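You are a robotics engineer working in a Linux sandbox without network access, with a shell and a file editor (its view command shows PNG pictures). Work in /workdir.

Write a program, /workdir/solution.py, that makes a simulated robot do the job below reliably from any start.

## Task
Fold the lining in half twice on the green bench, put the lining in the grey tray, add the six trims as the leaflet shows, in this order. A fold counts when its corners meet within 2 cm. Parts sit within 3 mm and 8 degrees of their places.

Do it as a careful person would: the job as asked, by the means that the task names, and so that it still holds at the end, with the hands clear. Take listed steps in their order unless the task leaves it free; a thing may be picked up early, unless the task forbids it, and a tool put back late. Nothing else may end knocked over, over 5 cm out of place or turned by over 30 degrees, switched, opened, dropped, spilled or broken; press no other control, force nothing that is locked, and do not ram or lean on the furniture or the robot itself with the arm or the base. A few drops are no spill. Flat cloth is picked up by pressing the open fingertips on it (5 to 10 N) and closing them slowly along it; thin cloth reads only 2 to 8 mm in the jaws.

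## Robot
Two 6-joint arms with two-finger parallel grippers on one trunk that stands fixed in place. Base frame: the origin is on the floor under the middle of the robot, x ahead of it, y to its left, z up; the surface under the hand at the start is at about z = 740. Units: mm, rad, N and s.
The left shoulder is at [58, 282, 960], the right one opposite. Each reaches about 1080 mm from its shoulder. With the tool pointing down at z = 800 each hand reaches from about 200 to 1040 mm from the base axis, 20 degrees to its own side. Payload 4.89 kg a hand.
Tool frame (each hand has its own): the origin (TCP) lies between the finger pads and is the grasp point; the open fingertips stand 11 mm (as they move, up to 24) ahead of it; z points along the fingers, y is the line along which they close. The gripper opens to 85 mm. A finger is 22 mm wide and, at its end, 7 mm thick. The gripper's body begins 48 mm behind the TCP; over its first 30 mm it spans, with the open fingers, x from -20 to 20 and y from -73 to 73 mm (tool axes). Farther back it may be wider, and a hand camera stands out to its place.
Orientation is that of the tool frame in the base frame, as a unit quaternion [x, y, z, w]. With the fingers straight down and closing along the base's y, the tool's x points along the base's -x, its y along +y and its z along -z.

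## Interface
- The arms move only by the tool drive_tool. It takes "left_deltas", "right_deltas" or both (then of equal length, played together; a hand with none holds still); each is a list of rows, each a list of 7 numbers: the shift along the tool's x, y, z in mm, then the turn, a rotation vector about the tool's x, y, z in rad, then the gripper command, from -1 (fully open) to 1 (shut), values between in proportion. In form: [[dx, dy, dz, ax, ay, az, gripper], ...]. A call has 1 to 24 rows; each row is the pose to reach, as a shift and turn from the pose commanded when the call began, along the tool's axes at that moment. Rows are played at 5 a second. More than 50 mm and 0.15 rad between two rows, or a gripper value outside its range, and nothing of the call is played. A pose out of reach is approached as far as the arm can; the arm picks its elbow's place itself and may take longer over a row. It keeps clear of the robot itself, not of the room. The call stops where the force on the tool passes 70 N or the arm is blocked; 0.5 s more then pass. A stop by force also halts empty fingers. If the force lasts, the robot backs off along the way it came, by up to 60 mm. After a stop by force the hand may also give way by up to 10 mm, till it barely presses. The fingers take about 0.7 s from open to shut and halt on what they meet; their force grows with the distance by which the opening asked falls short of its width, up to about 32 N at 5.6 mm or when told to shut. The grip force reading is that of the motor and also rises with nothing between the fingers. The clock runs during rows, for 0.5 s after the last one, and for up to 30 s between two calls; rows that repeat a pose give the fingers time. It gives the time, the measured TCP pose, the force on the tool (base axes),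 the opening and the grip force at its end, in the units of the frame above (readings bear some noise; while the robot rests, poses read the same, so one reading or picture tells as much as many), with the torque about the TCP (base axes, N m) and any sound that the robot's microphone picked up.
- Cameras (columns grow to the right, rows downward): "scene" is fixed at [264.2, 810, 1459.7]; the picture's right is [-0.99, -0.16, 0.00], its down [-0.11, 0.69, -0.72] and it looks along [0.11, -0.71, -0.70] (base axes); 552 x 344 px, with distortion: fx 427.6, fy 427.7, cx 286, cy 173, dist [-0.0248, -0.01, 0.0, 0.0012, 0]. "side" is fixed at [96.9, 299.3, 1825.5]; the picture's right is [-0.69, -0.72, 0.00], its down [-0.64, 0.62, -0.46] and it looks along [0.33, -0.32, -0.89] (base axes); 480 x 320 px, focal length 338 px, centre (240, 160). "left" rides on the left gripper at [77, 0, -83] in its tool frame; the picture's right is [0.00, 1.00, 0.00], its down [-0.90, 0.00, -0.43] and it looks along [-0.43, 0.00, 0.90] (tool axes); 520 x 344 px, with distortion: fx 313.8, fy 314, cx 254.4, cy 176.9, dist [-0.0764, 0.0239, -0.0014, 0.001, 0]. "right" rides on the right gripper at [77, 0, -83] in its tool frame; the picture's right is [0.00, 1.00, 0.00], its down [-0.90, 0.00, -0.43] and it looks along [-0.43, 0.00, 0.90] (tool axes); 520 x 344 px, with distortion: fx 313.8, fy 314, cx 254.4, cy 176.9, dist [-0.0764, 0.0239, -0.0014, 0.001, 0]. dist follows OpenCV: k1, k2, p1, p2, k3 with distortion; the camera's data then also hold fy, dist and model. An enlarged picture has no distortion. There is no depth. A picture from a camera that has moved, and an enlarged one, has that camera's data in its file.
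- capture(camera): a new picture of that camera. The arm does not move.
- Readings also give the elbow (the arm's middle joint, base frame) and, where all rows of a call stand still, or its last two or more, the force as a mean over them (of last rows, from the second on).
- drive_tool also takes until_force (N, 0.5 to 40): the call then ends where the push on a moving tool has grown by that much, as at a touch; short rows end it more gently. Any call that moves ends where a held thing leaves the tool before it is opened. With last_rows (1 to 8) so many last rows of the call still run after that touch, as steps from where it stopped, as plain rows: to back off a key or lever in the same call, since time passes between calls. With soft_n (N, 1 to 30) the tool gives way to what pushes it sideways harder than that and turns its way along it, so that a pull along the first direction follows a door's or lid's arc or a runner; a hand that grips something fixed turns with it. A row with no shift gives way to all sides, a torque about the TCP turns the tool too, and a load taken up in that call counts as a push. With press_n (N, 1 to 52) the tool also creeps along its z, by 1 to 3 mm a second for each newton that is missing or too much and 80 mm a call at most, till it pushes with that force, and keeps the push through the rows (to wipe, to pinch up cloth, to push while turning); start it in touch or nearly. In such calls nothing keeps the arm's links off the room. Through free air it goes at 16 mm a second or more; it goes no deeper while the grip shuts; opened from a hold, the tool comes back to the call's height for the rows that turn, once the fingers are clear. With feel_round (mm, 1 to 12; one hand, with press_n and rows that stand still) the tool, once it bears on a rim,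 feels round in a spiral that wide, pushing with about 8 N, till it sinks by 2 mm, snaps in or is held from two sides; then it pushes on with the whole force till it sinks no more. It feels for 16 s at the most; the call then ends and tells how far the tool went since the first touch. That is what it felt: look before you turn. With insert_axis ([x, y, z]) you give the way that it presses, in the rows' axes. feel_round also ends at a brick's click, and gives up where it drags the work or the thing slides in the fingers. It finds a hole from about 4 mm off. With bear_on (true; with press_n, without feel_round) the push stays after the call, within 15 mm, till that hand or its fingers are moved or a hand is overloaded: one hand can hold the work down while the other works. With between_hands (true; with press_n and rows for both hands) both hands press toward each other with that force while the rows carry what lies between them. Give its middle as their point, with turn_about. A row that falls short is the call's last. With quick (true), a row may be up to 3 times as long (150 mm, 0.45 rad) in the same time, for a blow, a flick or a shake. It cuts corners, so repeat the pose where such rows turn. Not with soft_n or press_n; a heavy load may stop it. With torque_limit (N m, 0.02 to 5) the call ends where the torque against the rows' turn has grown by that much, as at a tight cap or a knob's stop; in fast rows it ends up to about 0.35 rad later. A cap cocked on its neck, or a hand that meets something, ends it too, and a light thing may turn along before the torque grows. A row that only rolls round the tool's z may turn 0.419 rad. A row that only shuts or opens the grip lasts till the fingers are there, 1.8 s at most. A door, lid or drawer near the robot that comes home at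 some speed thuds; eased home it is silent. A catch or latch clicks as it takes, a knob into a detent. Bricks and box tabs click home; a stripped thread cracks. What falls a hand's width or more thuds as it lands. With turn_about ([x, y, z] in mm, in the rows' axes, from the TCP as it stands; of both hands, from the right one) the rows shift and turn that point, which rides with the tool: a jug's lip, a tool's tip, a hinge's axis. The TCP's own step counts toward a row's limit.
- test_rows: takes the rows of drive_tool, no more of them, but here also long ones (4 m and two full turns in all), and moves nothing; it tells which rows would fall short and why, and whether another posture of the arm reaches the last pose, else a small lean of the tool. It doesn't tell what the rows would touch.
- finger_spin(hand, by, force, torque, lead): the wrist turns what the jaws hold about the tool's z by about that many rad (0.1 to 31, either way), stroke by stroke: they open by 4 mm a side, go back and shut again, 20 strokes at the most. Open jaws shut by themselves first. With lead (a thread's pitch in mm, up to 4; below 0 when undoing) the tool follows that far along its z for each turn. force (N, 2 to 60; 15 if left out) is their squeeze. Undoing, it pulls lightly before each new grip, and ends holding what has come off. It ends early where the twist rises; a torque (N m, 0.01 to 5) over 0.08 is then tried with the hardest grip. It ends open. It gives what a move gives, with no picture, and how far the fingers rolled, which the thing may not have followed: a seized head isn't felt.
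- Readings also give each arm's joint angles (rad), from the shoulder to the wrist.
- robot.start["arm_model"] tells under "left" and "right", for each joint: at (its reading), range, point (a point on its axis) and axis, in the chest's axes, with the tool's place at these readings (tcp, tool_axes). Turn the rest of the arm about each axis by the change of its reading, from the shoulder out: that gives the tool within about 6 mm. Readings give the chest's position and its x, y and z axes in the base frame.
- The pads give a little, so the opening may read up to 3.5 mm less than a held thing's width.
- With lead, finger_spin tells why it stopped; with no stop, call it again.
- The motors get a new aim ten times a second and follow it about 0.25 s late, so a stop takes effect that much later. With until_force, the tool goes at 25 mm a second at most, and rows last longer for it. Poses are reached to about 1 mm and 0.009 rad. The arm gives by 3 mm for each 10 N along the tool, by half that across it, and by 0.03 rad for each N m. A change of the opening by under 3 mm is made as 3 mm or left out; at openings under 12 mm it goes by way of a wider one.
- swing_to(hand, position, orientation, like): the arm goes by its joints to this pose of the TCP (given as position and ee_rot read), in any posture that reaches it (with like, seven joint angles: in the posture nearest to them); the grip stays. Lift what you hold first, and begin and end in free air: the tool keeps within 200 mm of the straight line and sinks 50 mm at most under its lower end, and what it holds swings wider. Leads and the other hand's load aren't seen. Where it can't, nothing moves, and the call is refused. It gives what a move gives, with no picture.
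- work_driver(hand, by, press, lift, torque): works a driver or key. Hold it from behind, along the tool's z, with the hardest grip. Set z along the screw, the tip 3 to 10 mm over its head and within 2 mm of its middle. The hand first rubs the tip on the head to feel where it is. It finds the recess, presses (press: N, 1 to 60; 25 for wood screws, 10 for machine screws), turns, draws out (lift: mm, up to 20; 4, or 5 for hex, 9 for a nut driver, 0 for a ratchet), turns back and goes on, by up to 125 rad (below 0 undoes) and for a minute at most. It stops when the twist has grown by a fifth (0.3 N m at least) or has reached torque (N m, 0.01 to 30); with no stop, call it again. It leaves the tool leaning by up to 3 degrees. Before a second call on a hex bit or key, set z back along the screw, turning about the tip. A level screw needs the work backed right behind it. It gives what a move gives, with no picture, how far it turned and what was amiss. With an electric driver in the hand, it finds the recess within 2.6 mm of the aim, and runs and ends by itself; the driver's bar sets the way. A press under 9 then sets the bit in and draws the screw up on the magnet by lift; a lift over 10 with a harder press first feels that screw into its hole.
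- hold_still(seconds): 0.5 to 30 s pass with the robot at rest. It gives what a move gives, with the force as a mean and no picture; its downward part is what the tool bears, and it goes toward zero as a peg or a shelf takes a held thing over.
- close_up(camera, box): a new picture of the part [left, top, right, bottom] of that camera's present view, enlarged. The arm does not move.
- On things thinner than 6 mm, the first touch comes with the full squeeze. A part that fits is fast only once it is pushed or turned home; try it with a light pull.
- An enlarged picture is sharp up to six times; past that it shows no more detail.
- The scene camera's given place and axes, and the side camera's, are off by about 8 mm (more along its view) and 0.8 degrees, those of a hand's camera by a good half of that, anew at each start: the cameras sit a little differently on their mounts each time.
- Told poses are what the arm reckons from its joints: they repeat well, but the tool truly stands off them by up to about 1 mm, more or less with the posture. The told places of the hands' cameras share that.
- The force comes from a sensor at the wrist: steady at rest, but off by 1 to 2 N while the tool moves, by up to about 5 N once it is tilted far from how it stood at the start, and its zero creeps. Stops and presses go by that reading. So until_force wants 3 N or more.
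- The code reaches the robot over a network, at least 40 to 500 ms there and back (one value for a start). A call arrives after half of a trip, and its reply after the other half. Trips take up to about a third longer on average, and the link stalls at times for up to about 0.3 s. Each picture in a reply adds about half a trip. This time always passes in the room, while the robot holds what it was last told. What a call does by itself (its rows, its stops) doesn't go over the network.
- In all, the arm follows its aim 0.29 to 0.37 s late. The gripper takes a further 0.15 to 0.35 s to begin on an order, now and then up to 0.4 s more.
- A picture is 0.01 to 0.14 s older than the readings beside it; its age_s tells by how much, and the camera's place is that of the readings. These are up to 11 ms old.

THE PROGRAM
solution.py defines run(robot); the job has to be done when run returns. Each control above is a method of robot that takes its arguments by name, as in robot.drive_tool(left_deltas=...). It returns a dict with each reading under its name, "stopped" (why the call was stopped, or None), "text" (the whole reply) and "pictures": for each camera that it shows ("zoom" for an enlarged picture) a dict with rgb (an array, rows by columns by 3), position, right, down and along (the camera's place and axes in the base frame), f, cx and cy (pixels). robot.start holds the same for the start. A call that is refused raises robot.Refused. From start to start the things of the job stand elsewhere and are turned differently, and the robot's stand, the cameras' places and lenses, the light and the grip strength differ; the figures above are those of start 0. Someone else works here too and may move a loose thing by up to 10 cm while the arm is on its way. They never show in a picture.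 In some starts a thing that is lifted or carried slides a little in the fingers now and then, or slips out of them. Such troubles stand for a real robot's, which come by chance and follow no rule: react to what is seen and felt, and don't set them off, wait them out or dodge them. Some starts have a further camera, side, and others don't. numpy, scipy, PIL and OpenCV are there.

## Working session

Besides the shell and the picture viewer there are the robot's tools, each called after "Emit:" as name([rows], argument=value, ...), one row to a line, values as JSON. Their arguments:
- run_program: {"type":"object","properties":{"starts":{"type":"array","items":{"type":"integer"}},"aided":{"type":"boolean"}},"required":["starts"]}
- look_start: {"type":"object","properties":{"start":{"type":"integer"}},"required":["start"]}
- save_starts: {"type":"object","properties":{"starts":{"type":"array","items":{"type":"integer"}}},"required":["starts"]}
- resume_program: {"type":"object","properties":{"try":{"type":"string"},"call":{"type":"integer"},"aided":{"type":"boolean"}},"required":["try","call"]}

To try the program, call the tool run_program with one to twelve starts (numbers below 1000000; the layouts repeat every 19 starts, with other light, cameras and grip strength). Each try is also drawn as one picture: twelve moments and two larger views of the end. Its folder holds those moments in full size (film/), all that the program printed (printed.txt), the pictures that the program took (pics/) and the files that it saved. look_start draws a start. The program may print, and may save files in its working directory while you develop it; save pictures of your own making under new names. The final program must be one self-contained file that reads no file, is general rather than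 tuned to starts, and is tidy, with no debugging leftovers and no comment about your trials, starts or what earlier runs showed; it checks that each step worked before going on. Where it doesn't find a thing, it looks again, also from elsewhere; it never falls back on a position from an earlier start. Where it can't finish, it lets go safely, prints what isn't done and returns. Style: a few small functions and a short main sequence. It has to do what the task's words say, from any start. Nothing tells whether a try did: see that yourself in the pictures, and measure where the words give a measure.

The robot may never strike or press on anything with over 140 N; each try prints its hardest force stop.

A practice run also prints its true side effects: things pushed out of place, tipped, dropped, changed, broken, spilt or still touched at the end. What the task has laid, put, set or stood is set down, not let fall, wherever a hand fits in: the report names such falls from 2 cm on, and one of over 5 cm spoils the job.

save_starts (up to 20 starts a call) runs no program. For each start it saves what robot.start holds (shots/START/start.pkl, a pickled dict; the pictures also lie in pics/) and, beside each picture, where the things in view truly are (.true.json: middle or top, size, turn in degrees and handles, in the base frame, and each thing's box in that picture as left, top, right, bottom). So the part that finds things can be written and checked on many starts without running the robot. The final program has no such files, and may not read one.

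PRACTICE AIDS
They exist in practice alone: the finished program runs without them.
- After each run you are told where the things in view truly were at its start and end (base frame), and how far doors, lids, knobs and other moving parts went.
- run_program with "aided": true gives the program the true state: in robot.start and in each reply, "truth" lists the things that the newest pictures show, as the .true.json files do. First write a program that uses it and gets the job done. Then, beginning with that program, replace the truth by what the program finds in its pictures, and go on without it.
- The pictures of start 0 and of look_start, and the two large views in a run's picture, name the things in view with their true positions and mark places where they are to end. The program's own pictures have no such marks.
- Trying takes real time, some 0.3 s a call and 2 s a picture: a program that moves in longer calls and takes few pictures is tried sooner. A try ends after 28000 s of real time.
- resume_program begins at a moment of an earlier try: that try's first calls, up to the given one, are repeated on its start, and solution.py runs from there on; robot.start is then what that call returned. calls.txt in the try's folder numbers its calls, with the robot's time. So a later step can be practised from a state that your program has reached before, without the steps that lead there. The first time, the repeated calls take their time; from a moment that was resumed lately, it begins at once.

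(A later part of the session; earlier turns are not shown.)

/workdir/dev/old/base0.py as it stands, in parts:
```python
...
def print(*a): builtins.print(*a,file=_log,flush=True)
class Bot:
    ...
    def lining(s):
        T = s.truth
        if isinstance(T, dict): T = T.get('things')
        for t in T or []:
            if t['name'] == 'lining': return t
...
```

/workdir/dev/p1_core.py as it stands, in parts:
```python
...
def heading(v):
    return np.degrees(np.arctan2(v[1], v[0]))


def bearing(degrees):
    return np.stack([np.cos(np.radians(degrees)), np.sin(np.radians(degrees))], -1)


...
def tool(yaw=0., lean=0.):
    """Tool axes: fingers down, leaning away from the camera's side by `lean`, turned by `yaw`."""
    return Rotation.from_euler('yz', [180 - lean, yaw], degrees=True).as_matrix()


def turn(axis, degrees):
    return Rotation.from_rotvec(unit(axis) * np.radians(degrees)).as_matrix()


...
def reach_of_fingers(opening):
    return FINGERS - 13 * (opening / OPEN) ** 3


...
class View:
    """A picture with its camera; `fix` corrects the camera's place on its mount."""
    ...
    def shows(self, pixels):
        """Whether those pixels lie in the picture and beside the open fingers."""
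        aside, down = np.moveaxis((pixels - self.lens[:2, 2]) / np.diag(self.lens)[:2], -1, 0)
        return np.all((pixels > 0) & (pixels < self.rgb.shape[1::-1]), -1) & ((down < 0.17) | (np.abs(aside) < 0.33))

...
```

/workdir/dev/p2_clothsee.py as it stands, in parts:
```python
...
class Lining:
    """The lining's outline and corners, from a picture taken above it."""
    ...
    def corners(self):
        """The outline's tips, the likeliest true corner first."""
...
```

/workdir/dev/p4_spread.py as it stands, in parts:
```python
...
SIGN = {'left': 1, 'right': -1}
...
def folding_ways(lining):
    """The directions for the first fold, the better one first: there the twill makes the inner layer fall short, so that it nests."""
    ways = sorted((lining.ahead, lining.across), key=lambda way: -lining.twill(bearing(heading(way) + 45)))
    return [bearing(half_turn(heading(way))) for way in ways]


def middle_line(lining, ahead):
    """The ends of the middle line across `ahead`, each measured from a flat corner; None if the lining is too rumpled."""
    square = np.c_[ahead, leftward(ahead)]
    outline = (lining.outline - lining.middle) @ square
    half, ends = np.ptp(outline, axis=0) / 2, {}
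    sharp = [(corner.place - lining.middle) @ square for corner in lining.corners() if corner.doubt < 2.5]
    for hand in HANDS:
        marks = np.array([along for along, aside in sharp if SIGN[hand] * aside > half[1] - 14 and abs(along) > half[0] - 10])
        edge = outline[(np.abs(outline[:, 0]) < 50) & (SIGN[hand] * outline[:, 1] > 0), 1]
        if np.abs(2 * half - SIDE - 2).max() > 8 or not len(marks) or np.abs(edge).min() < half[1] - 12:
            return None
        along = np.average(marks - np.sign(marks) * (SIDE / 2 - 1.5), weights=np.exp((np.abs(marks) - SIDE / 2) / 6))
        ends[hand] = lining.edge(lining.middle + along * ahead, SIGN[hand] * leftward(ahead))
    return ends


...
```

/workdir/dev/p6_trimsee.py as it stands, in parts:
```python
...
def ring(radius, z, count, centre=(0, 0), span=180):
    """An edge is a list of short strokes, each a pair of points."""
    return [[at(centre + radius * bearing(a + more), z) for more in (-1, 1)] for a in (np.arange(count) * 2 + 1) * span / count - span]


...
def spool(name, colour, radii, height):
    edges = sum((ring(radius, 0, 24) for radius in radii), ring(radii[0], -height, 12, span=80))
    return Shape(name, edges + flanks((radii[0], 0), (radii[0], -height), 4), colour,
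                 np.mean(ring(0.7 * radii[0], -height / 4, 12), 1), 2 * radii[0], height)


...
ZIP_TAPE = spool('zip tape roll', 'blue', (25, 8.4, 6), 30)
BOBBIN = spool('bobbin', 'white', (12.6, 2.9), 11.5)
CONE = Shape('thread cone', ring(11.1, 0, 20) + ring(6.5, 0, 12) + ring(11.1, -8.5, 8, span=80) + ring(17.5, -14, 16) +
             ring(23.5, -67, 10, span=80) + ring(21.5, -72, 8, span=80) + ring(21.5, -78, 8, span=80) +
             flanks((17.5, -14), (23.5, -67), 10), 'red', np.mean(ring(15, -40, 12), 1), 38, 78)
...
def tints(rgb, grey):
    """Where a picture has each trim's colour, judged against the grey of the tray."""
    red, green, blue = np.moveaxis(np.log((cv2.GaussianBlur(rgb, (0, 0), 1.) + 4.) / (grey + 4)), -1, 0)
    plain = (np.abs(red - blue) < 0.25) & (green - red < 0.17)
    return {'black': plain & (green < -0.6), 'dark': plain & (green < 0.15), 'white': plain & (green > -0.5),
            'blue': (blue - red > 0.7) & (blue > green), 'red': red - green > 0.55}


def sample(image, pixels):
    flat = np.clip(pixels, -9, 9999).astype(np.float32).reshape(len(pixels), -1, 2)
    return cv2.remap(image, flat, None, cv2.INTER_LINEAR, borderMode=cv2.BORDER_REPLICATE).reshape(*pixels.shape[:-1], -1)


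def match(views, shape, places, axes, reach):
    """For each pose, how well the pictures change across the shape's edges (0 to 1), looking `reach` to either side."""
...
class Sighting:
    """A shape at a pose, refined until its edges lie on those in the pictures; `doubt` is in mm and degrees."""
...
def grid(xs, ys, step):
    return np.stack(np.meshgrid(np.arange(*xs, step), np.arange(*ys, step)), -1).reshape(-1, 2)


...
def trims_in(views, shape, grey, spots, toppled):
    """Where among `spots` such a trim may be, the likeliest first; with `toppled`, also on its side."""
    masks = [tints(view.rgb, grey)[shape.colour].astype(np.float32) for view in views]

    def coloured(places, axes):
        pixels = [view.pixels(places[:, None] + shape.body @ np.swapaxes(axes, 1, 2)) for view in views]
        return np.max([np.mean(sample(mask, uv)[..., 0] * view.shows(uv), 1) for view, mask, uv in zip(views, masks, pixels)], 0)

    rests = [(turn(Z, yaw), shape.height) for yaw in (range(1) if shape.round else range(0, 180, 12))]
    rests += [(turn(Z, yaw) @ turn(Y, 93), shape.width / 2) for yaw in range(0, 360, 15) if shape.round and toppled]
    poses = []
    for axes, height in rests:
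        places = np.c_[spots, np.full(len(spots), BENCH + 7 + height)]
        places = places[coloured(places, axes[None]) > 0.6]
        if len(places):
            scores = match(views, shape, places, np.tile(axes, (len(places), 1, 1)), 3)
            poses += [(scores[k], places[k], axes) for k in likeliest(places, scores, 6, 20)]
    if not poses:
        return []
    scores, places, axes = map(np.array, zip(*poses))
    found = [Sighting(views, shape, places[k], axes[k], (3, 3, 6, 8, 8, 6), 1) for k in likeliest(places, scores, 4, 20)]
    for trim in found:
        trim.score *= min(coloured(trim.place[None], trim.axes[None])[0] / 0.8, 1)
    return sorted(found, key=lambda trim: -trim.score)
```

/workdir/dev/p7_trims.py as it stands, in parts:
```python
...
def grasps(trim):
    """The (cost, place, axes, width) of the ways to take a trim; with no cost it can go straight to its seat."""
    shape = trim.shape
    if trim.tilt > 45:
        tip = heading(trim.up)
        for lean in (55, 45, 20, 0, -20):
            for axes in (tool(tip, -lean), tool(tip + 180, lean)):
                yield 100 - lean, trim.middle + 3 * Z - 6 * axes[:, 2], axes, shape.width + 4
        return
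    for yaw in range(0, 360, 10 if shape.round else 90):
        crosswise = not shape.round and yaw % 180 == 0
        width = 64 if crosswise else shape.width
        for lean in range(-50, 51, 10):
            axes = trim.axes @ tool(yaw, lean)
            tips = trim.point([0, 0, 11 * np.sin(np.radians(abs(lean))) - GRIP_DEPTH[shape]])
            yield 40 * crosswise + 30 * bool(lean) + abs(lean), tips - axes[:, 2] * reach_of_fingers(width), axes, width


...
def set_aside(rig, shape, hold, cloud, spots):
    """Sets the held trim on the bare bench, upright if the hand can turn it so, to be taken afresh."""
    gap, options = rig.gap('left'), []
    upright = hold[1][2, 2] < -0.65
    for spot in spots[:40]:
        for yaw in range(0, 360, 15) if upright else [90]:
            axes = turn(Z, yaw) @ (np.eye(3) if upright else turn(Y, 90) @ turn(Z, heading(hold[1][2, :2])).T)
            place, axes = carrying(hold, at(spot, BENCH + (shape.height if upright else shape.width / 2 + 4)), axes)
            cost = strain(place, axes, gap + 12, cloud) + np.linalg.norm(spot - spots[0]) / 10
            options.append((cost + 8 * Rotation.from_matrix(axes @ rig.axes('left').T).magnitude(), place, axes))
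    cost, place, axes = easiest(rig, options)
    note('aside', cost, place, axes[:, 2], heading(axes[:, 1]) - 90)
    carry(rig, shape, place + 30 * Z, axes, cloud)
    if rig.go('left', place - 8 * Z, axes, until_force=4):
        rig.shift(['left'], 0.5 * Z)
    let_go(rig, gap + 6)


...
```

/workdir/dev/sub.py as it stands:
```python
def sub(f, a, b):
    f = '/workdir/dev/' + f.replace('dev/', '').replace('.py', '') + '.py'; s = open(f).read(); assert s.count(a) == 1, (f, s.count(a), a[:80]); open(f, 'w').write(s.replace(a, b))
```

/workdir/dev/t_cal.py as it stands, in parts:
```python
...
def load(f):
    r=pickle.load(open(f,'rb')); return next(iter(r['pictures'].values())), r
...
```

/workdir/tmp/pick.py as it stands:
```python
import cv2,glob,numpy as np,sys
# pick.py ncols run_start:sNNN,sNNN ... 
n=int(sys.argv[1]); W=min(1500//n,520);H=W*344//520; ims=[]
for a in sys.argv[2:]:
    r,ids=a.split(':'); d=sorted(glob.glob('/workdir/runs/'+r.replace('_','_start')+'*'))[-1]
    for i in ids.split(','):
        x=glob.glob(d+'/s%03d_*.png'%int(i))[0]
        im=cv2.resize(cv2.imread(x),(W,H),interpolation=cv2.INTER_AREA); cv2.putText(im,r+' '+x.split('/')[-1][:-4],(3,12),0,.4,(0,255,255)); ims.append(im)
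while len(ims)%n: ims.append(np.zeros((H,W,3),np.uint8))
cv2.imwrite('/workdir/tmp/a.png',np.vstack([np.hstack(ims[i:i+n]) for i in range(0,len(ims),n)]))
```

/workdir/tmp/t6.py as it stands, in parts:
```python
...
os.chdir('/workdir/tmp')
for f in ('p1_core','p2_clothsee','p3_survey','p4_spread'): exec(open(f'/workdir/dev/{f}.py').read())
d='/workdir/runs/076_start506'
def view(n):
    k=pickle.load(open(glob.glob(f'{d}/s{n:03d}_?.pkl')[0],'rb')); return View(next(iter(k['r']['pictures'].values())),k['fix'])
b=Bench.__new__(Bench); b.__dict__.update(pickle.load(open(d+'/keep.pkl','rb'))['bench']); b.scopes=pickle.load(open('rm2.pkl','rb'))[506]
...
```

```bash
cd /workdir; grep -v "^    !call" runs/083_start570/log.txt | tac | sed '/RESULT bobbin/q' | tac | cut -c1-250 | head -24
```

```text
RESULT bobbin 697.2
[352-392 s102 t697 r950] add_trim  Sighting{'place': '[419.2 168.5 757.3]', 'score': '0.5', 'up': '[-0.  0.  1.]', 'tilt': '0.0', 'middle': '[419.2 168.5 757.3]', 'grey': '[137.  139.  140.5]'} ((Shape{'name': 'webbing roll', 'colour': 'black', 'widt
  [407 s108 t717] guess <buc 0.49 [246.6 392.2 753.9] t11 err[-0.4  0.2 -1.1] t0> <buc 0.54 [246.6 391.3 755.3] t1 err[-0.4 -0.7  0.3] t0>
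  [408 s108 t717] grasp 80 80.96 74.71 58.39
  [410 s109 t724] again <buc 0.54 [247.5 391.3 754.4] t2 err[ 0.5 -0.7 -0.6] t0> [ 0.8 -0.2 -0.9]
  [413 s109 t730] gripped 3.9 32.5
  [414 s109 t730] aside 135.65 [456.  570.3 782.7] [-0.  -0.6 -0.8] -90.0
  [437 s115 t768] guess <buc 0.32 [282.  272.5 743.2] t25 err[-174.  -273.5  -28.8] t90> <buc 0.23 [285.  270.  749.4] t22 err[-171.  -276.   -22.6] t90>
  [445 s119 t778] guess <buc 0.32 [553.9 276.7 751.9] t24 err[  97.9 -269.3  -20.1] t90> <buc 0.25 [552.4 276.4 757.1] t21 err[  96.4 -269.6  -14.9] t90>
  [453 s123 t787] guess <buc 0.30 [431.3 276.8 767.4] t13 err[ -24.7 -269.2   -4.6] t90> <buc 0.25 [427.2 278.  772.7] t36 err[ -28.8 -268.     0.7] t90>
  [468 s129 t811] guess <buc 0.36 [446.5 262.8 757.1] t2 err[  -9.5 -283.2  -14.9] t90> <buc 0.26 [449.5 263.4 754.5] t13 err[  -6.5 -282.6  -17.5] t90>
  [476 s133 t821] guess <buc 0.31 [300.   72.5 752.9] t12 err[-156.  -473.5  -19.1] t90> <buc 0.19 [298.1  73.1 754.7] t6 err[-157.9 -472.9  -17.3] t90>
  [484 s137 t830] guess <buc 0.31 [294.1  71.9 750.1] t30 err[-161.9 -474.1  -21.9] t90> <buc 0.19 [297.8  72.7 759.1] t12 err[-158.2 -473.3  -12.9] t90>
  [499 s143 t851] guess <buc 0.34 [284.9 273.3 752.1] t12 err[-171.1 -272.7  -19.9] t90> <buc 0.26 [286.1 279.1 773. ] t27 err[-169.9 -266.9    1. ] t90>
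  [507 s147 t860] guess <buc 0.31 [431.4 276.6 768.1] t13 err[ -24.6 -269.4   -3.9] t90> <buc 0.24 [427.2 278.5 771.2] t36 err[ -28.8 -267.5   -0.8] t90>
  [515 s151 t870] guess <buc 0.31 [553.9 276.1 749.9] t27 err[  97.9 -269.9  -22.1] t90> <buc 0.23 [552.3 276.3 757.2] t22 err[  96.3 -269.7  -14.8] t90>
  [530 s157 t894] guess <buc 0.35 [446.9 259.9 756. ] t7 err[  -9.1 -286.1  -16. ] t90> <buc 0.27 [449.5 263.7 754.3] t14 err[  -6.5 -282.3  -17.7] t90>
  [538 s161 t903] guess <buc 0.33 [282.4  73.5 752.4] t25 err[-173.6 -472.5  -19.6] t90> <buc 0.26 [274.6  75.3 758. ] t7 err[-181.4 -470.7  -14. ] t90>
  [546 s165 t913] guess <buc 0.31 [299.1  72.1 751.5] t15 err[-156.9 -473.9  -20.5] t90> <buc 0.18 [298.4  72.5 754.4] t7 err[-157.6 -473.5  -17.6] t90>
  [561 s171 t935] guess <buc 0.26 [645.6 535.9 750.5] t25 err[189.6 -10.1 -21.5] t90> <buc 0.03 [643.1 537.6 750.2] t20 err[187.1  -8.4 -21.8] t90>
  [569 s175 t947] guess <buc 0.23 [686.7 537.  760.2] t35 err[230.7  -9.  -11.8] t90> <buc 0.03 [683.4 532.  760. ] t52 err[227.4 -14.  -12. ] t90>
  [584 s181 t970] guess <buc 0.36 [446.4  91.3 739.5] t27 err[  -9.6 -454.7  -32.5] t90> <buc 0.22 [451.3  90.  732.7] t20 err[  -4.7 -456.   -39.3] t90>
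  [592 s185 t980] guess <buc 0.34 [266.6  89.2 744.4] t27 err[-189.4 -456.8  -27.6] t90> <buc 0.24 [269.9  82.5 754.3] t18 err[-186.1 -463.5  -17.7] t90>
  [600 s189 t989] guess <buc 0.32 [558.4  72.1 731. ] t38 err[ 102.4 -473.9  -41. ] t90> <buc 0.25 [555.   71.  734.9] t24 err[  99.  -475.   -37.1] t90>
```

```bash
cd /workdir; python3 tmp/pick.py 3 083_564:87,89,113,114,121,122
```

```text
(no output)
```

View /workdir/tmp/a.png

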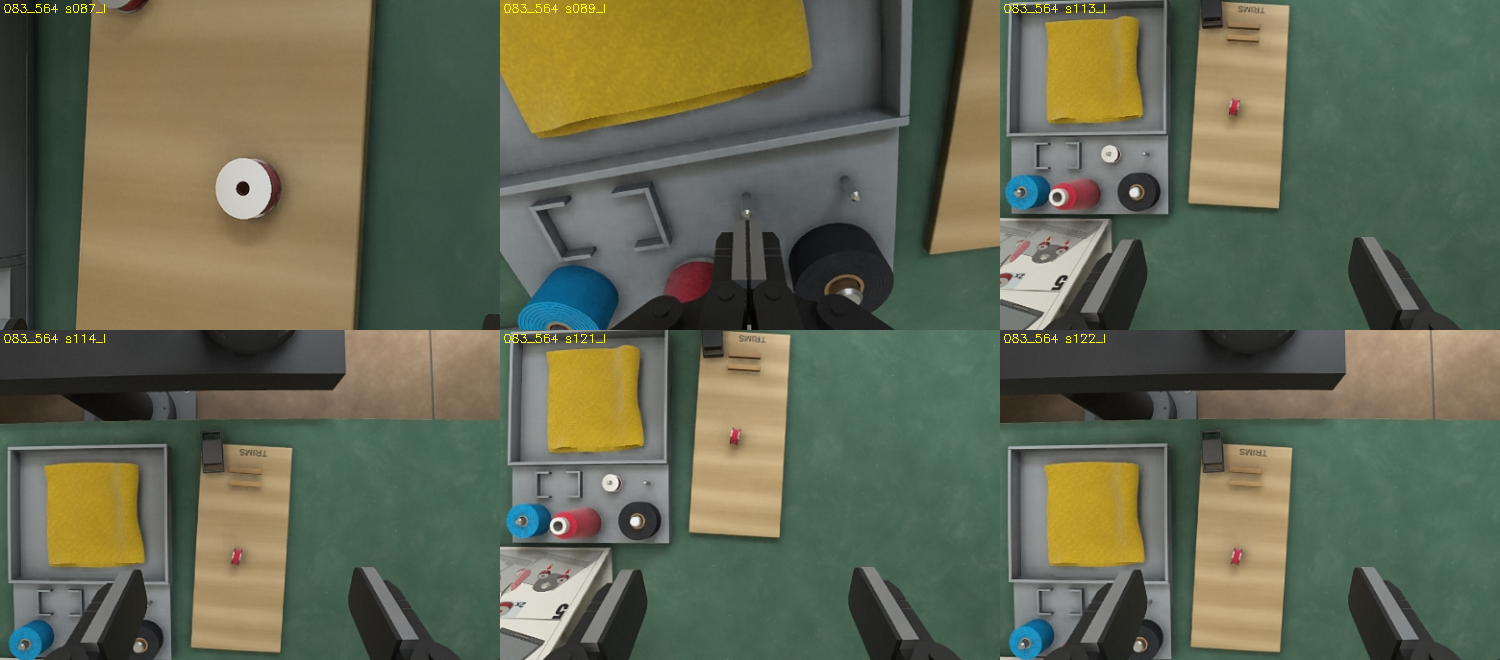

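```bash
cd /workdir; for s in 565 568 571 572; do echo == $s; grep -E "\] (grasp|aside|failed|felt|gripped)|^RESULT (web|thr|zip|bob|buc)" runs/083_start$s/log.txt | cut -c1-110 | sed 's/^ *\[[0-9]* s[0-9]* t[0-9]*\]//' | tr '\n' ';' | cut -c1-1100; echo; done; cat tmp/seq2.py; grep "\] find_lining" runs/083_start563/log.txt | cut -c1-24 | tr '\n' ' '
```

```text
== 565
 grasp 0 2.22 43.81 13.78; gripped 0.28 54.7;RESULT webbing roll 523.0; grasp 0 0.27 22.57 68.7; gripped 0.38 38.0;RESULT thread cone 587.5; grasp 0 0.31 12.49 32.11; gripped 0.95 50.0;RESULT zip tape roll 648.6; grasp 0 4.78 75.11 10.54; gripped 0.38 24.8;RESULT bobbin 709.9; grasp 0 1.23 10.78 14.44; failed the bobbin has been moved; grasp 0 0.36 11.96 22.65; gripped 1.04 24.8;RESULT bobbin 800.9; grasp 50 52.26 69.05 88.05; gripped 0.72 32.4; aside 2.77 [411.7 542.4 767.8] [-0.2 -0.3 -0.9] 60.0; grasp 0 1.32 59.77 159.42; gripped 0.64 32.4;RESULT buckle 913.8;

== 568
 grasp 0 0.06 7.97 16.32; gripped 0.59 55.7;RESULT webbing roll 643.4; grasp 0 3.64 -267.75 41.08; gripped 1.15 39.1;RESULT thread cone 711.2; grasp 0 3.41 59.3 10.92; gripped 0.65 48.7;RESULT zip tape roll 777.1; grasp 0 0.36 32.65 16.72; gripped 0.57 25.7;RESULT bobbin 840.7; grasp 0 0.38 12.42 30.25; gripped 0.77 25.2;RESULT bobbin 905.1; grasp 60 66.61 -52.79 27.8; gripped 0.85 32.9; aside 6.43 [412.8 531.2 767.4] [-0.4  0.4 -0.9] -45.0; grasp 0 5.71 -44.0 151.21; gripped 0.6 32.4;RESULT buckle 1022.7;

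== 571
 grasp 0 0.17 -0.16 11.9; gripped 0.57 56.1;RESULT webbing roll 435.8; grasp 45 48.33 89.06 171.48; gripped 1.09 41.6; aside 15.16 [490.5 496.8 784.1] [ 0.5  0.3 -0.8] 29.91; grasp 45 47.91 85.13 195.84; gripped 0.21 41.6; aside 15.64 [471.1 499.2 783.6] [ 0.5  0.4 -0.8] 44.81; grasp 0 0.33 31.63 164.97; gripped 0.48 40.5;RESULT thread cone 581.4; grasp 0 1.81 -22.29 16.38; gripped 0.93 48.8;RESULT zip tape roll 629.4; grasp 0 0.3 11.44 30.46; gripped 0.46 24.4;RESULT bobbin 676.4; grasp 0 0.2 12.65 45.15; gripped 0.24 25.3;RESULT bobbin 722.6; grasp 50 52.98 -22.24 47.29; gripped 0.6 32.3; aside 4.21 [431.5 490.  767.9] [-0.3  0.1 -0.9] -15.0; grasp 0 3.24 -14.75 174.35; gripped 0.38 32.3; felt {} [ 0.1 -0.5  6.9] [-3.4  0.6  9.7]; felt {'feel_round': 4} [-0.6 -1.  -0.5] [0.  0.3 1.9];RESULT buckle 820.4;

== 572
 grasp 0 3.63 22.47 10.63; gripped 0.54 54.7; felt {} [-0.1 -0.2  0.2] [-2.3  0.1 12.8];RESULT webbing roll 398.8; grasp 0 0.13 17.7 24.21; gripped 0.58 39.7;RESULT thread cone 453.6; grasp 0 1.61 9.86 9.78; gripped 0.49 49.9;RESULT zip tape roll 504.4; grasp 40 40.66 27.93 18.8; gripped 1.95 25.6; aside 0.9 [408.5 538.6 770.4] [-0.2 -0.1 -1. ] 30.0; grasp 0 0.19 40.55 42.6; gripped 0.23 25.3; felt {} [ 0.7  0.1 -0.2] [-1.9  1.2  8.5];RESULT bobbin 593.8; grasp 0 0.45 26.55 68.56; gripped 0.31 25.6; felt {} [-1.1 -0.1  3.3] [3.  1.4 1.1];RESULT bobbin 644.7; grasp 40 44.13 19.39 15.89; gripped 0.33 32.8; aside 2.67 [406.5 537.4 766.4] [-0.2 -0.1 -1. ] 30.0; grasp 0 0.75 29.89 154.5; gripped 0.75 32.3; felt {} [ 0.8 -0.4  9.1] [-0.3 -0.4  7.4]; felt {'feel_round': 4} [-1.9 -0.3  1.5] [-0.2  0.9  1.8];RESULT buckle 742.0;

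import sys,glob,pickle,cv2,numpy as np,re
exec(open('/workdir/dev/p1_core.py').read()); exec(open('/workdir/dev/p2_clothsee.py').read())
# usage: seq2.py run start:first,... ncols size [stride]: plan crops of find_lining results, with the pull that follows
run=sys.argv[1]; n=int(sys.argv[3]); S=int(sys.argv[4]); rows=[]
for s in sys.argv[2].split(','):
    s,first=(s+':0').split(':')[:2]
    d=glob.glob(f'/workdir/runs/{run}_start{s}')[0]; ims=[]; k0=0; c=None
    for l in open(d+'/log.txt').read().replace('\n [',' [').split('\n'):
        m=re.match(r'\[\d+-\d+ s(\d+).*find_lining.*c\[ *([-\d.]+) +([-\d.]+) *\] size',l)
        if m:
            k0+=1; c=None
            if k0<=int(first) or len(ims)>=n: continue
            k=pickle.load(open(glob.glob(f'{d}/s{int(m[1]):03d}_?.pkl')[0],'rb')); v=View(next(iter(k['r']['pictures'].values())),k['fix'])
            c=np.array([float(m[2]),float(m[3])]); im=v.plan(c-240,[480,480],742,480/S)[:S,:S][::-1,::-1,::-1].copy()
            cv2.putText(im,f'{s} s{m[1]} {c[0]:.0f},{c[1]:.0f}',(2,10),0,.35,(255,255,255)); ims.append(im)
        elif '] slide' in l and c is not None:
            p=np.array(re.findall(r'-?\d+\.?\d*',l.split('] slide')[1])[:4],float).reshape(2,2); q=((c+240-p)*S/480).astype(int)[:,::-1]
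            cv2.arrowedLine(ims[-1],tuple(map(int,q[0])),tuple(map(int,q[1])),(0,0,255),1,tipLength=.2)
    rows.append(np.hstack(ims+[np.zeros((S,S,3),np.uint8)]*(n-len(ims))))
cv2.imwrite('/workdir/tmp/a.png',np.vstack(rows))
[45-51 s16 t60 r54] find [55-59 s17 t74 r80] find [63-67 s18 t88 r99] find [71-75 s19 t102 r117] fi [79-83 s20 t116 r135] fi [87-91 s21 t129 r149] fi [95-99 s22 t145 r173] fi [103-107 s23 t157 r195]  [111-115 s24 t173 r217]  [119-123 s25 t186 r233]  [127-131 s26 t200 r252]  [135-139 s27 t212 r268]  [143-147 s28 t227 r288]  [151-155 s29 t240 r304]  [159-163 s30 t254 r321]  [167-171 s31 t267 r336]  [175-179 s32 t282 r357]  [183-187 s33 t295 r376]  [191-195 s34 t309 r396]  [199-203 s35 t322 r412]  [207-211 s36 t334 r427]  [215-219 s37 t347 r445]  [223-227 s38 t359 r459]  [231-235 s39 t371 r474]  [239-243 s40 t385 r490]  [247-251 s41 t399 r507]  [255-259 s42 t415 r527]  
```

```bash
cd /workdir; python3 tmp/seq2.py 083 563:0,563:5,563:22 5 300; cp tmp/a.png tmp/b.png; python3 tmp/seq2.py 077 544:0,544:5 5 300; python3 -c "
import cv2,numpy as np
cv2.imwrite('/workdir/tmp/a.png',np.vstack([cv2.imread('/workdir/tmp/b.png'),cv2.imread('/workdir/tmp/a.png')]))"
```

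```text
(no output)
```

View /workdir/tmp/a.png

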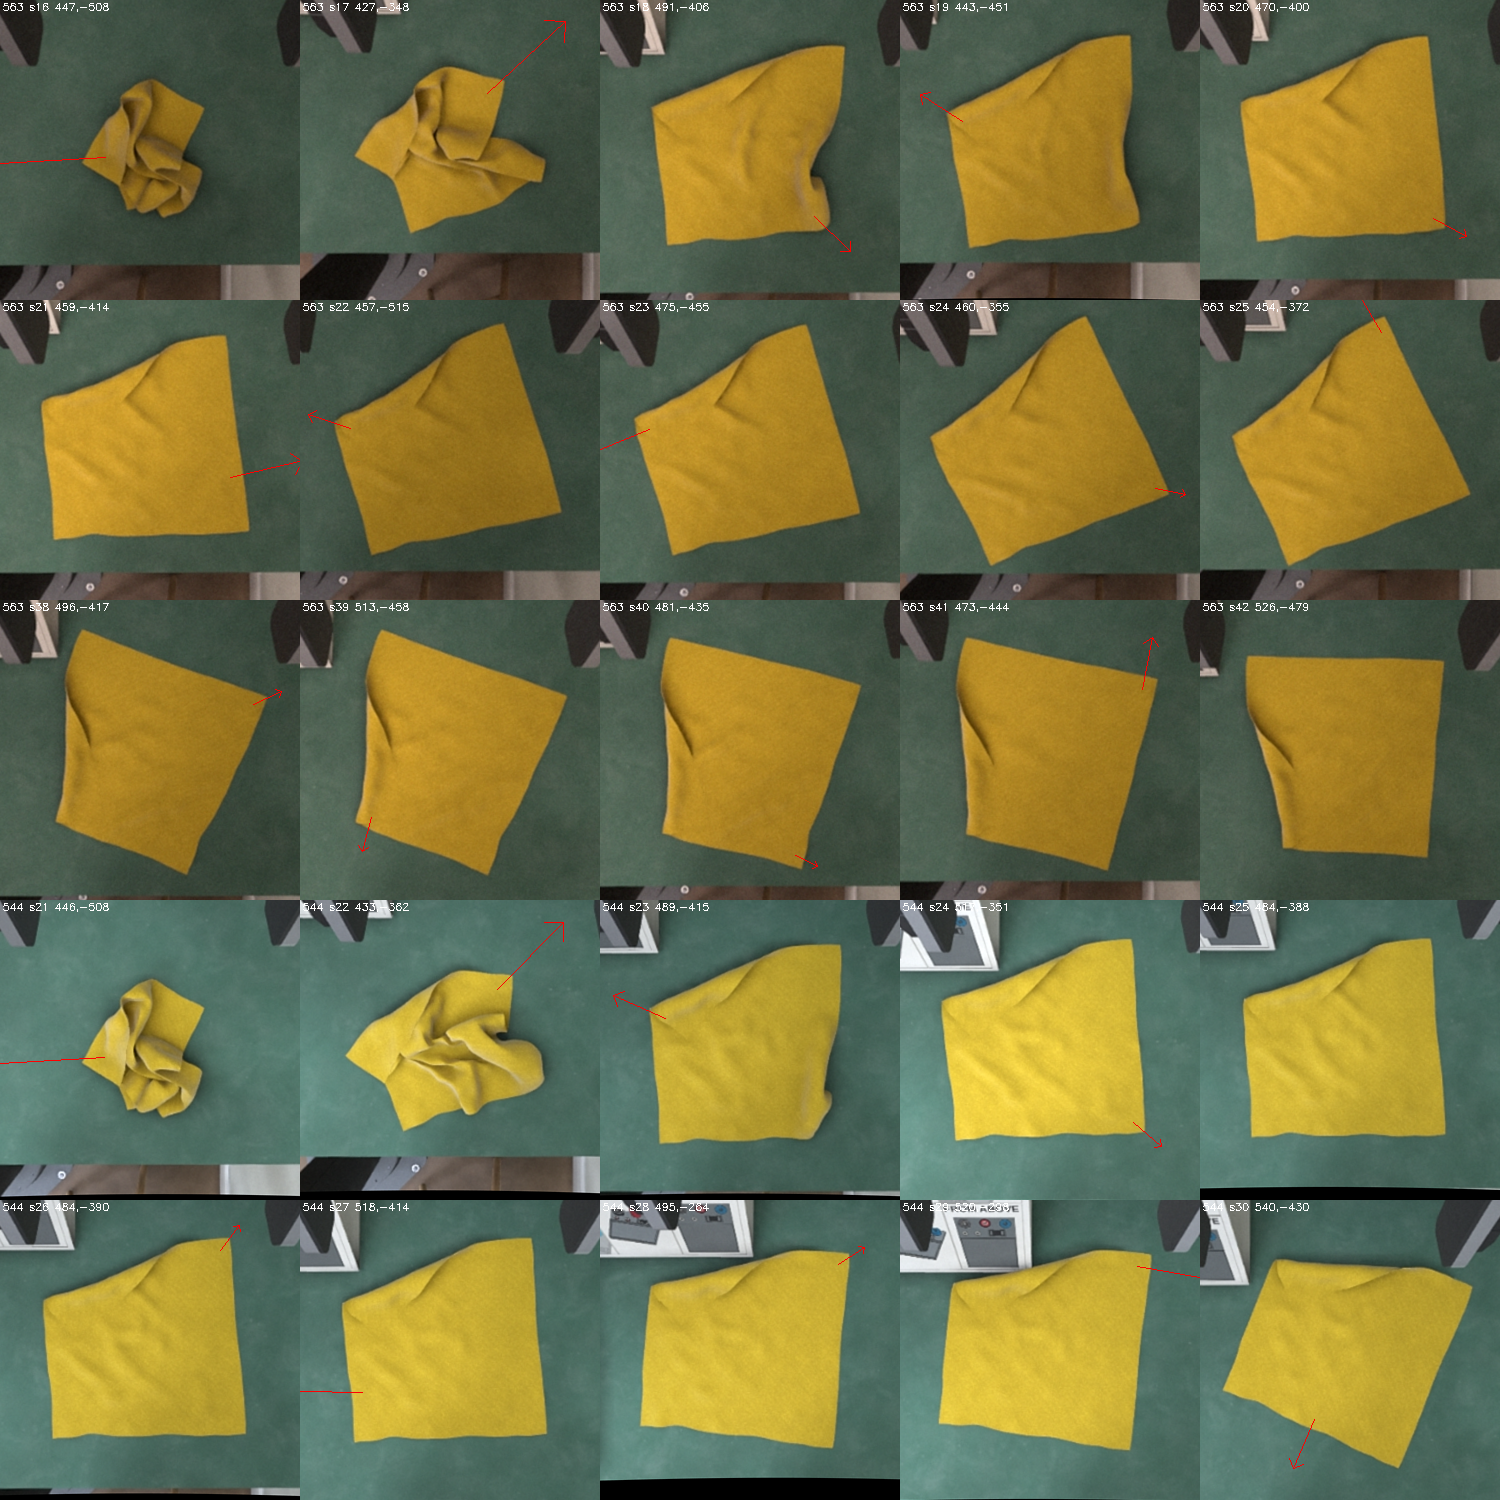

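```bash
cd /workdir; grep -l "def open_tuck" dev/old/* dev/*.py; f=$(grep -l "def open_tuck" dev/old/* | tail -1); sed -n '/^def open_tuck/,/^def /p' $f | head -30; sed -n '/^def drape/,/^def /p' dev/old/p4_v2.py | head -22; grep -c "open_tuck" runs/*/log.txt | grep -v ":0" | tr '\n' ' '
```

```text
dev/old/p4_v1.py
dev/old/p4_v2.py
def open_tuck(rig, bench, lining):
    """Lifts the fold of the largest tucked corner, so that the corner falls open; tells whether there was one."""
    square = [lining.middle + (a * lining.ahead * lining.size[0] + b * lining.across * lining.size[1]) / 2
              for a in (1, -1) for b in (1, -1)]
    inward = max((lining.outline[np.argmin(np.linalg.norm(lining.outline - tip, axis=1))] - tip for tip in square),
                 key=np.linalg.norm)
    depth, inward = np.linalg.norm(inward), unit(inward)
    xy = min(square, key=lambda tip: tip @ inward) + inward * (depth + 20)
    if depth < 25 or lining.area < 0.7 * SIDE ** 2 or not bench.reached(xy, 50):
        return False
    drape(rig, xy, inward, [(xy + inward * 10, 40), (xy + inward * (depth / 2 + 20), depth + 60),
                            (xy + inward * (depth + 45), depth / 2 + 10), (xy + inward * (depth + 35), 14)])
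    return True


def unfold(rig, bench):
def drape(rig, xy, way, path):
    """The right hand pinches the cloth up at `xy`, carries it through the (place, height) of `path` and lets go."""
    axes = tool(half_turn(heading(way)))
    pinch(rig, {'right': (xy, off_body('right', at(xy, BENCH), axes)[1])}, 30.)
    rig.move({'right': [off_body('right', at(place, BENCH + height), axes) for place, height in path]}, step=20)
    put_down(rig)


def open_tuck(rig, bench, lining):
runs/057_start384/log.txt:1 runs/057_start386/log.txt:17 runs/057_start396/log.txt:5 runs/057_start397/log.txt:15 runs/061_start458/log.txt:2 runs/061_start459/log.txt:3 runs/061_start460/log.txt:1 runs/061_start465/log.txt:3 runs/061_start467/log.txt:11 runs/064_start477/log.txt:1 runs/064_start478/log.txt:1 runs/064_start484/log.txt:1 runs/064_start485/log.txt:1 runs/064_start486/log.txt:11 
```

```bash
cd /workdir; cat > tmp/ml.py <<'E'
import sys,glob,pickle,re
for p in ('p1_core','p2_clothsee','p3_survey','p4_spread'): exec(open(f'/workdir/dev/{p}.py').read())
np.set_printoptions(precision=0,suppress=True)
d=glob.glob('/workdir/runs/'+sys.argv[1].replace('_','_start'))[0]
for n in map(int,sys.argv[2].split(',')):
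    k=pickle.load(open(glob.glob(f'{d}/s{n:03d}_?.pkl')[0],'rb')); L=Lining(View(next(iter(k['r']['pictures'].values())),k['fix']))
    ways=folding_ways(L); print(n,L.size,round(heading(L.ahead)),[round(heading(w)) for w in ways],[bool(middle_line(L,w)) for w in ways],[(c.place-L.middle,round(c.doubt,1)) for c in L.corners()])
E
python3 tmp/ml.py 083_563 20,21,23,25,38,42; python3 tmp/ml.py 077_544 25,27
```

```text
20 [313. 311.] 6 [-84, 6] [False, False] [(array([-155.,  135.]), np.float64(1.0)), (array([ 169., -136.]), np.float64(1.0)), (array([-134., -163.]), np.float64(1.4)), (array([ 66., 158.]), np.float64(1.8))]
21 [318. 313.] 7 [-83, 7] [False, False] [(array([-137., -171.]), np.float64(0.9)), (array([-151.,  138.]), np.float64(0.9)), (array([ 172., -134.]), np.float64(1.1)), (array([ 69., 156.]), np.float64(1.8))]
23 [316. 312.] 17 [-73, 17] [False, False] [(array([-107., -188.]), np.float64(0.9)), (array([ 192., -102.]), np.float64(1.0)), (array([-174.,  109.]), np.float64(1.1)), (array([ 44., 170.]), np.float64(1.6))]
25 [318. 313.] 25 [-65, 25] [False, False] [(array([ -77., -206.]), np.float64(0.9)), (array([-190.,   83.]), np.float64(0.9)), (array([205., -69.]), np.float64(0.9)), (array([ 16., 171.]), np.float64(1.4))]
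38 [312. 318.] -20 [-20, 70] [False, False] [(array([198.,  93.]), np.float64(0.9)), (array([  90., -200.]), np.float64(0.9)), (array([-191.,  -72.]), np.float64(1.0)), (array([-107.,  134.]), np.float64(1.4))]
42 [316. 316.] -3 [-3, 87] [False, False] [(array([-164., -137.]), np.float64(0.8)), (array([ 147., -164.]), np.float64(1.0)), (array([155., 147.]), np.float64(1.0)), (array([-148.,   90.]), np.float64(1.7))]
25 [316. 311.] 4 [-86, 4] [False, False] [(array([ 165., -140.]), np.float64(0.9)), (array([-148.,  144.]), np.float64(0.9)), (array([-144., -163.]), np.float64(1.0)), (array([ 69., 156.]), np.float64(1.9))]
27 [317. 313.] 4 [-86, 4] [False, False] [(array([-156.,  140.]), np.float64(0.8)), (array([ 167., -140.]), np.float64(1.0)), (array([-143., -165.]), np.float64(1.0)), (array([ 63., 158.]), np.float64(2.2))]
```

```bash
cd /workdir; cat > tmp/ed.py <<'E'
from sub import sub
sub('p4_spread', "    sharp = [(corner.place - lining.middle) @ square for corner in lining.corners() if corner.doubt < 2.5]\n",
 "    sharp = [(*(corner.place - lining.middle) @ square, 10 if corner.doubt > 1.2 else 20) for corner in lining.corners() if corner.doubt < 2.5]\n")
sub('p4_spread', "for along, aside in sharp if SIGN[hand] * aside > half[1] - 14 and abs(along) > half[0] - 10])", "for along, aside, skew in sharp if SIGN[hand] * aside > half[1] - skew - 4 and abs(along) > half[0] - skew])")
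sub('p7_trims', "hold[1][2, 2] < -0.65", "hold[1][2, 2] < -0.6")
sub('p7_trims', '''        tip = heading(trim.up)
        for lean in (55, 45, 20, 0, -20):
            for axes in (tool(tip, -lean), tool(tip + 180, lean)):
                yield 100 - lean, trim.middle + 3 * Z - 6 * axes[:, 2], axes, shape.width + 4
''', '''        tip, past = heading(trim.up), min(0.4 * shape.height, 16)
        for lean in (55, 45, 20, 0, -20):
            tips = trim.middle + Z * max(3, 2 + bearing(abs(lean)) @ [past, 11] - shape.width / 2)
            for axes in (tool(tip, -lean), tool(tip + 180, lean)):
                yield 100 - lean, tips + axes[:, 2] * (past - reach_of_fingers(shape.width)), axes, shape.width + 4 * (shape is CONE)
''')
sub('p6_trimsee', '''    masks = [tints(view.rgb, grey)[shape.colour].astype(np.float32) for view in views]

    def coloured(places, axes):
        pixels = [view.pixels(places[:, None] + shape.body @ np.swapaxes(axes, 1, 2)) for view in views]
        return np.max([np.mean(sample(mask, uv)[..., 0] * view.shows(uv), 1) for view, mask, uv in zip(views, masks, pixels)], 0)
''', '''    masks = [tints(view.rgb, grey) for view in views]

    def coloured(places, axes):
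        colour, body = THREAD if shape is BOBBIN and abs(axes[0, 2, 2]) < 0.5 else (shape.colour, shape.body)
        pixels = [view.pixels(places[:, None] + body @ np.swapaxes(axes, 1, 2)) for view in views]
        return np.max([np.mean(sample(np.float32(mask[colour]), uv)[..., 0] * view.shows(uv), 1)
                       for view, mask, uv in zip(views, masks, pixels)], 0)
''')
sub('p6_trimsee', "BOBBIN = spool('bobbin', 'white', (12.6, 2.9), 11.5)\n", "BOBBIN = spool('bobbin', 'white', (12.6, 2.9), 11.5)\nTHREAD = 'red', np.mean(ring(7, -5.75, 12), 1)      # what a bobbin shows when it stands on its rim\n")
E
PYTHONPATH=dev python3 tmp/ed.py; python3 tmp/ml.py 083_563 20,21,23,25,38,42 | cut -c1-60
cat > tmp/tb.py <<'E'
import sys,glob,pickle,re
for p in ('p1_core','p2_clothsee','p3_survey','p6_trimsee'): exec(open(f'/workdir/dev/{p}.py').read())
np.set_printoptions(precision=1,suppress=True)
d='/workdir/runs/083_start564'
def V_(n):
    k=pickle.load(open(glob.glob(f'{d}/s{n:03d}_?.pkl')[0],'rb')); return View(next(iter(k['r']['pictures'].values())),k['fix'])
views=[V_(113),V_(114)]; spots=grid((220,700),(60,620),4)
for t in trims_in(views,BOBBIN,np.array([136.5,141.5,141.]),spots,True): print(round(t.score,2),t.middle,t.tilt,t.up)
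E
python3 tmp/tb.py
```

```text
20 [313. 311.] 6 [-84, 6] [False, True] [(array([-155.,  135
21 [318. 313.] 7 [-83, 7] [False, False] [(array([-137., -17
23 [316. 312.] 17 [-73, 17] [False, False] [(array([-107., -
25 [318. 313.] 25 [-65, 25] [False, False] [(array([ -77., -
38 [312. 318.] -20 [-20, 70] [False, False] [(array([198.,  
42 [316. 316.] -3 [-3, 87] [False, True] [(array([-164., -13
0.55 [492.4 204.8 752.8] 2.21759069516497 [0. 0. 1.]
0.54 [557.4 132.4 770.2] 24.701046135564535 [-0.   0.4  0.9]
0.4 [543.6 125.6 746.1] 90.3732846544696 [-1.  -0.1 -0. ]
0.02 [578.  138.  766.2] 81.93182053663305 [ 1.  -0.   0.1]
```

```bash
cd /workdir; cat >> tmp/tb.py <<'E'
grey=np.array([136.5,141.5,141.])
for v in views:
    uv=v.pixels(np.array([424,397,761.])).astype(int); m=tints(v.rgb,grey)['red']
    print(uv); print('\n'.join(''.join('#' if x else '.' for x in r) for r in m[uv[1]-10:uv[1]+11:2,uv[0]-10:uv[0]+11]))
for yaw in range(0,360,15):
    ax=turn(Z,yaw)@turn(Y,93); pl=np.array([[424,397,760.]])+ax[:,2]*5.75
    print(yaw,match(views,BOBBIN,pl,ax[None],3).round(2),end=' ')
t=Sighting(views,BOBBIN,np.array([424,402.7,760]),turn(Z,90)@turn(Y,93),(3,3,6,8,8,6),1); print(t.score,t.middle,t.up)
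E
python3 tmp/tb.py | tail -26; python3 - <<'E'
import cv2,numpy as np
a=[cv2.resize(cv2.imread(f'/workdir/runs/083_start564/s{n}_l.png')[y-30:y+30,x-30:x+30],None,fx=6,fy=6,interpolation=cv2.INTER_CUBIC) for n,x,y in ((113,244,111),(114,246,235))]
cv2.imwrite('/workdir/tmp/a.png',np.hstack(a))
E
```

```text
0.02 [578.  138.  766.2] 81.93182053663305 [ 1.  -0.   0.1]
[244 110]
.....................
.....................
.........###.........
........######.......
.......######........
......#######........
.....########........
.....########........
.....#######.........
.....#######.........
.....................
[245 235]
.....................
.....................
.........#####.......
.........#######.....
.........######......
........######.......
........######.......
.......#######.......
......########.......
.......######........
.....................
0 [0.1] 15 [0.1] 30 [0.1] 45 [0.1] 60 [0.2] 75 [0.3] 90 [0.2] 105 [0.1] 120 [0.1] 135 [0.1] 150 [0.1] 165 [0.1] 180 [0.1] 195 [0.1] 210 [0.1] 225 [0.2] 240 [0.3] 255 [0.3] 270 [0.2] 285 [0.1] 300 [0.1] 315 [0.1] 330 [0.1] 345 [0.1] 0.4337201398961684 [422.7 394.2 761.7] [ 0.1  1.  -0. ]
```

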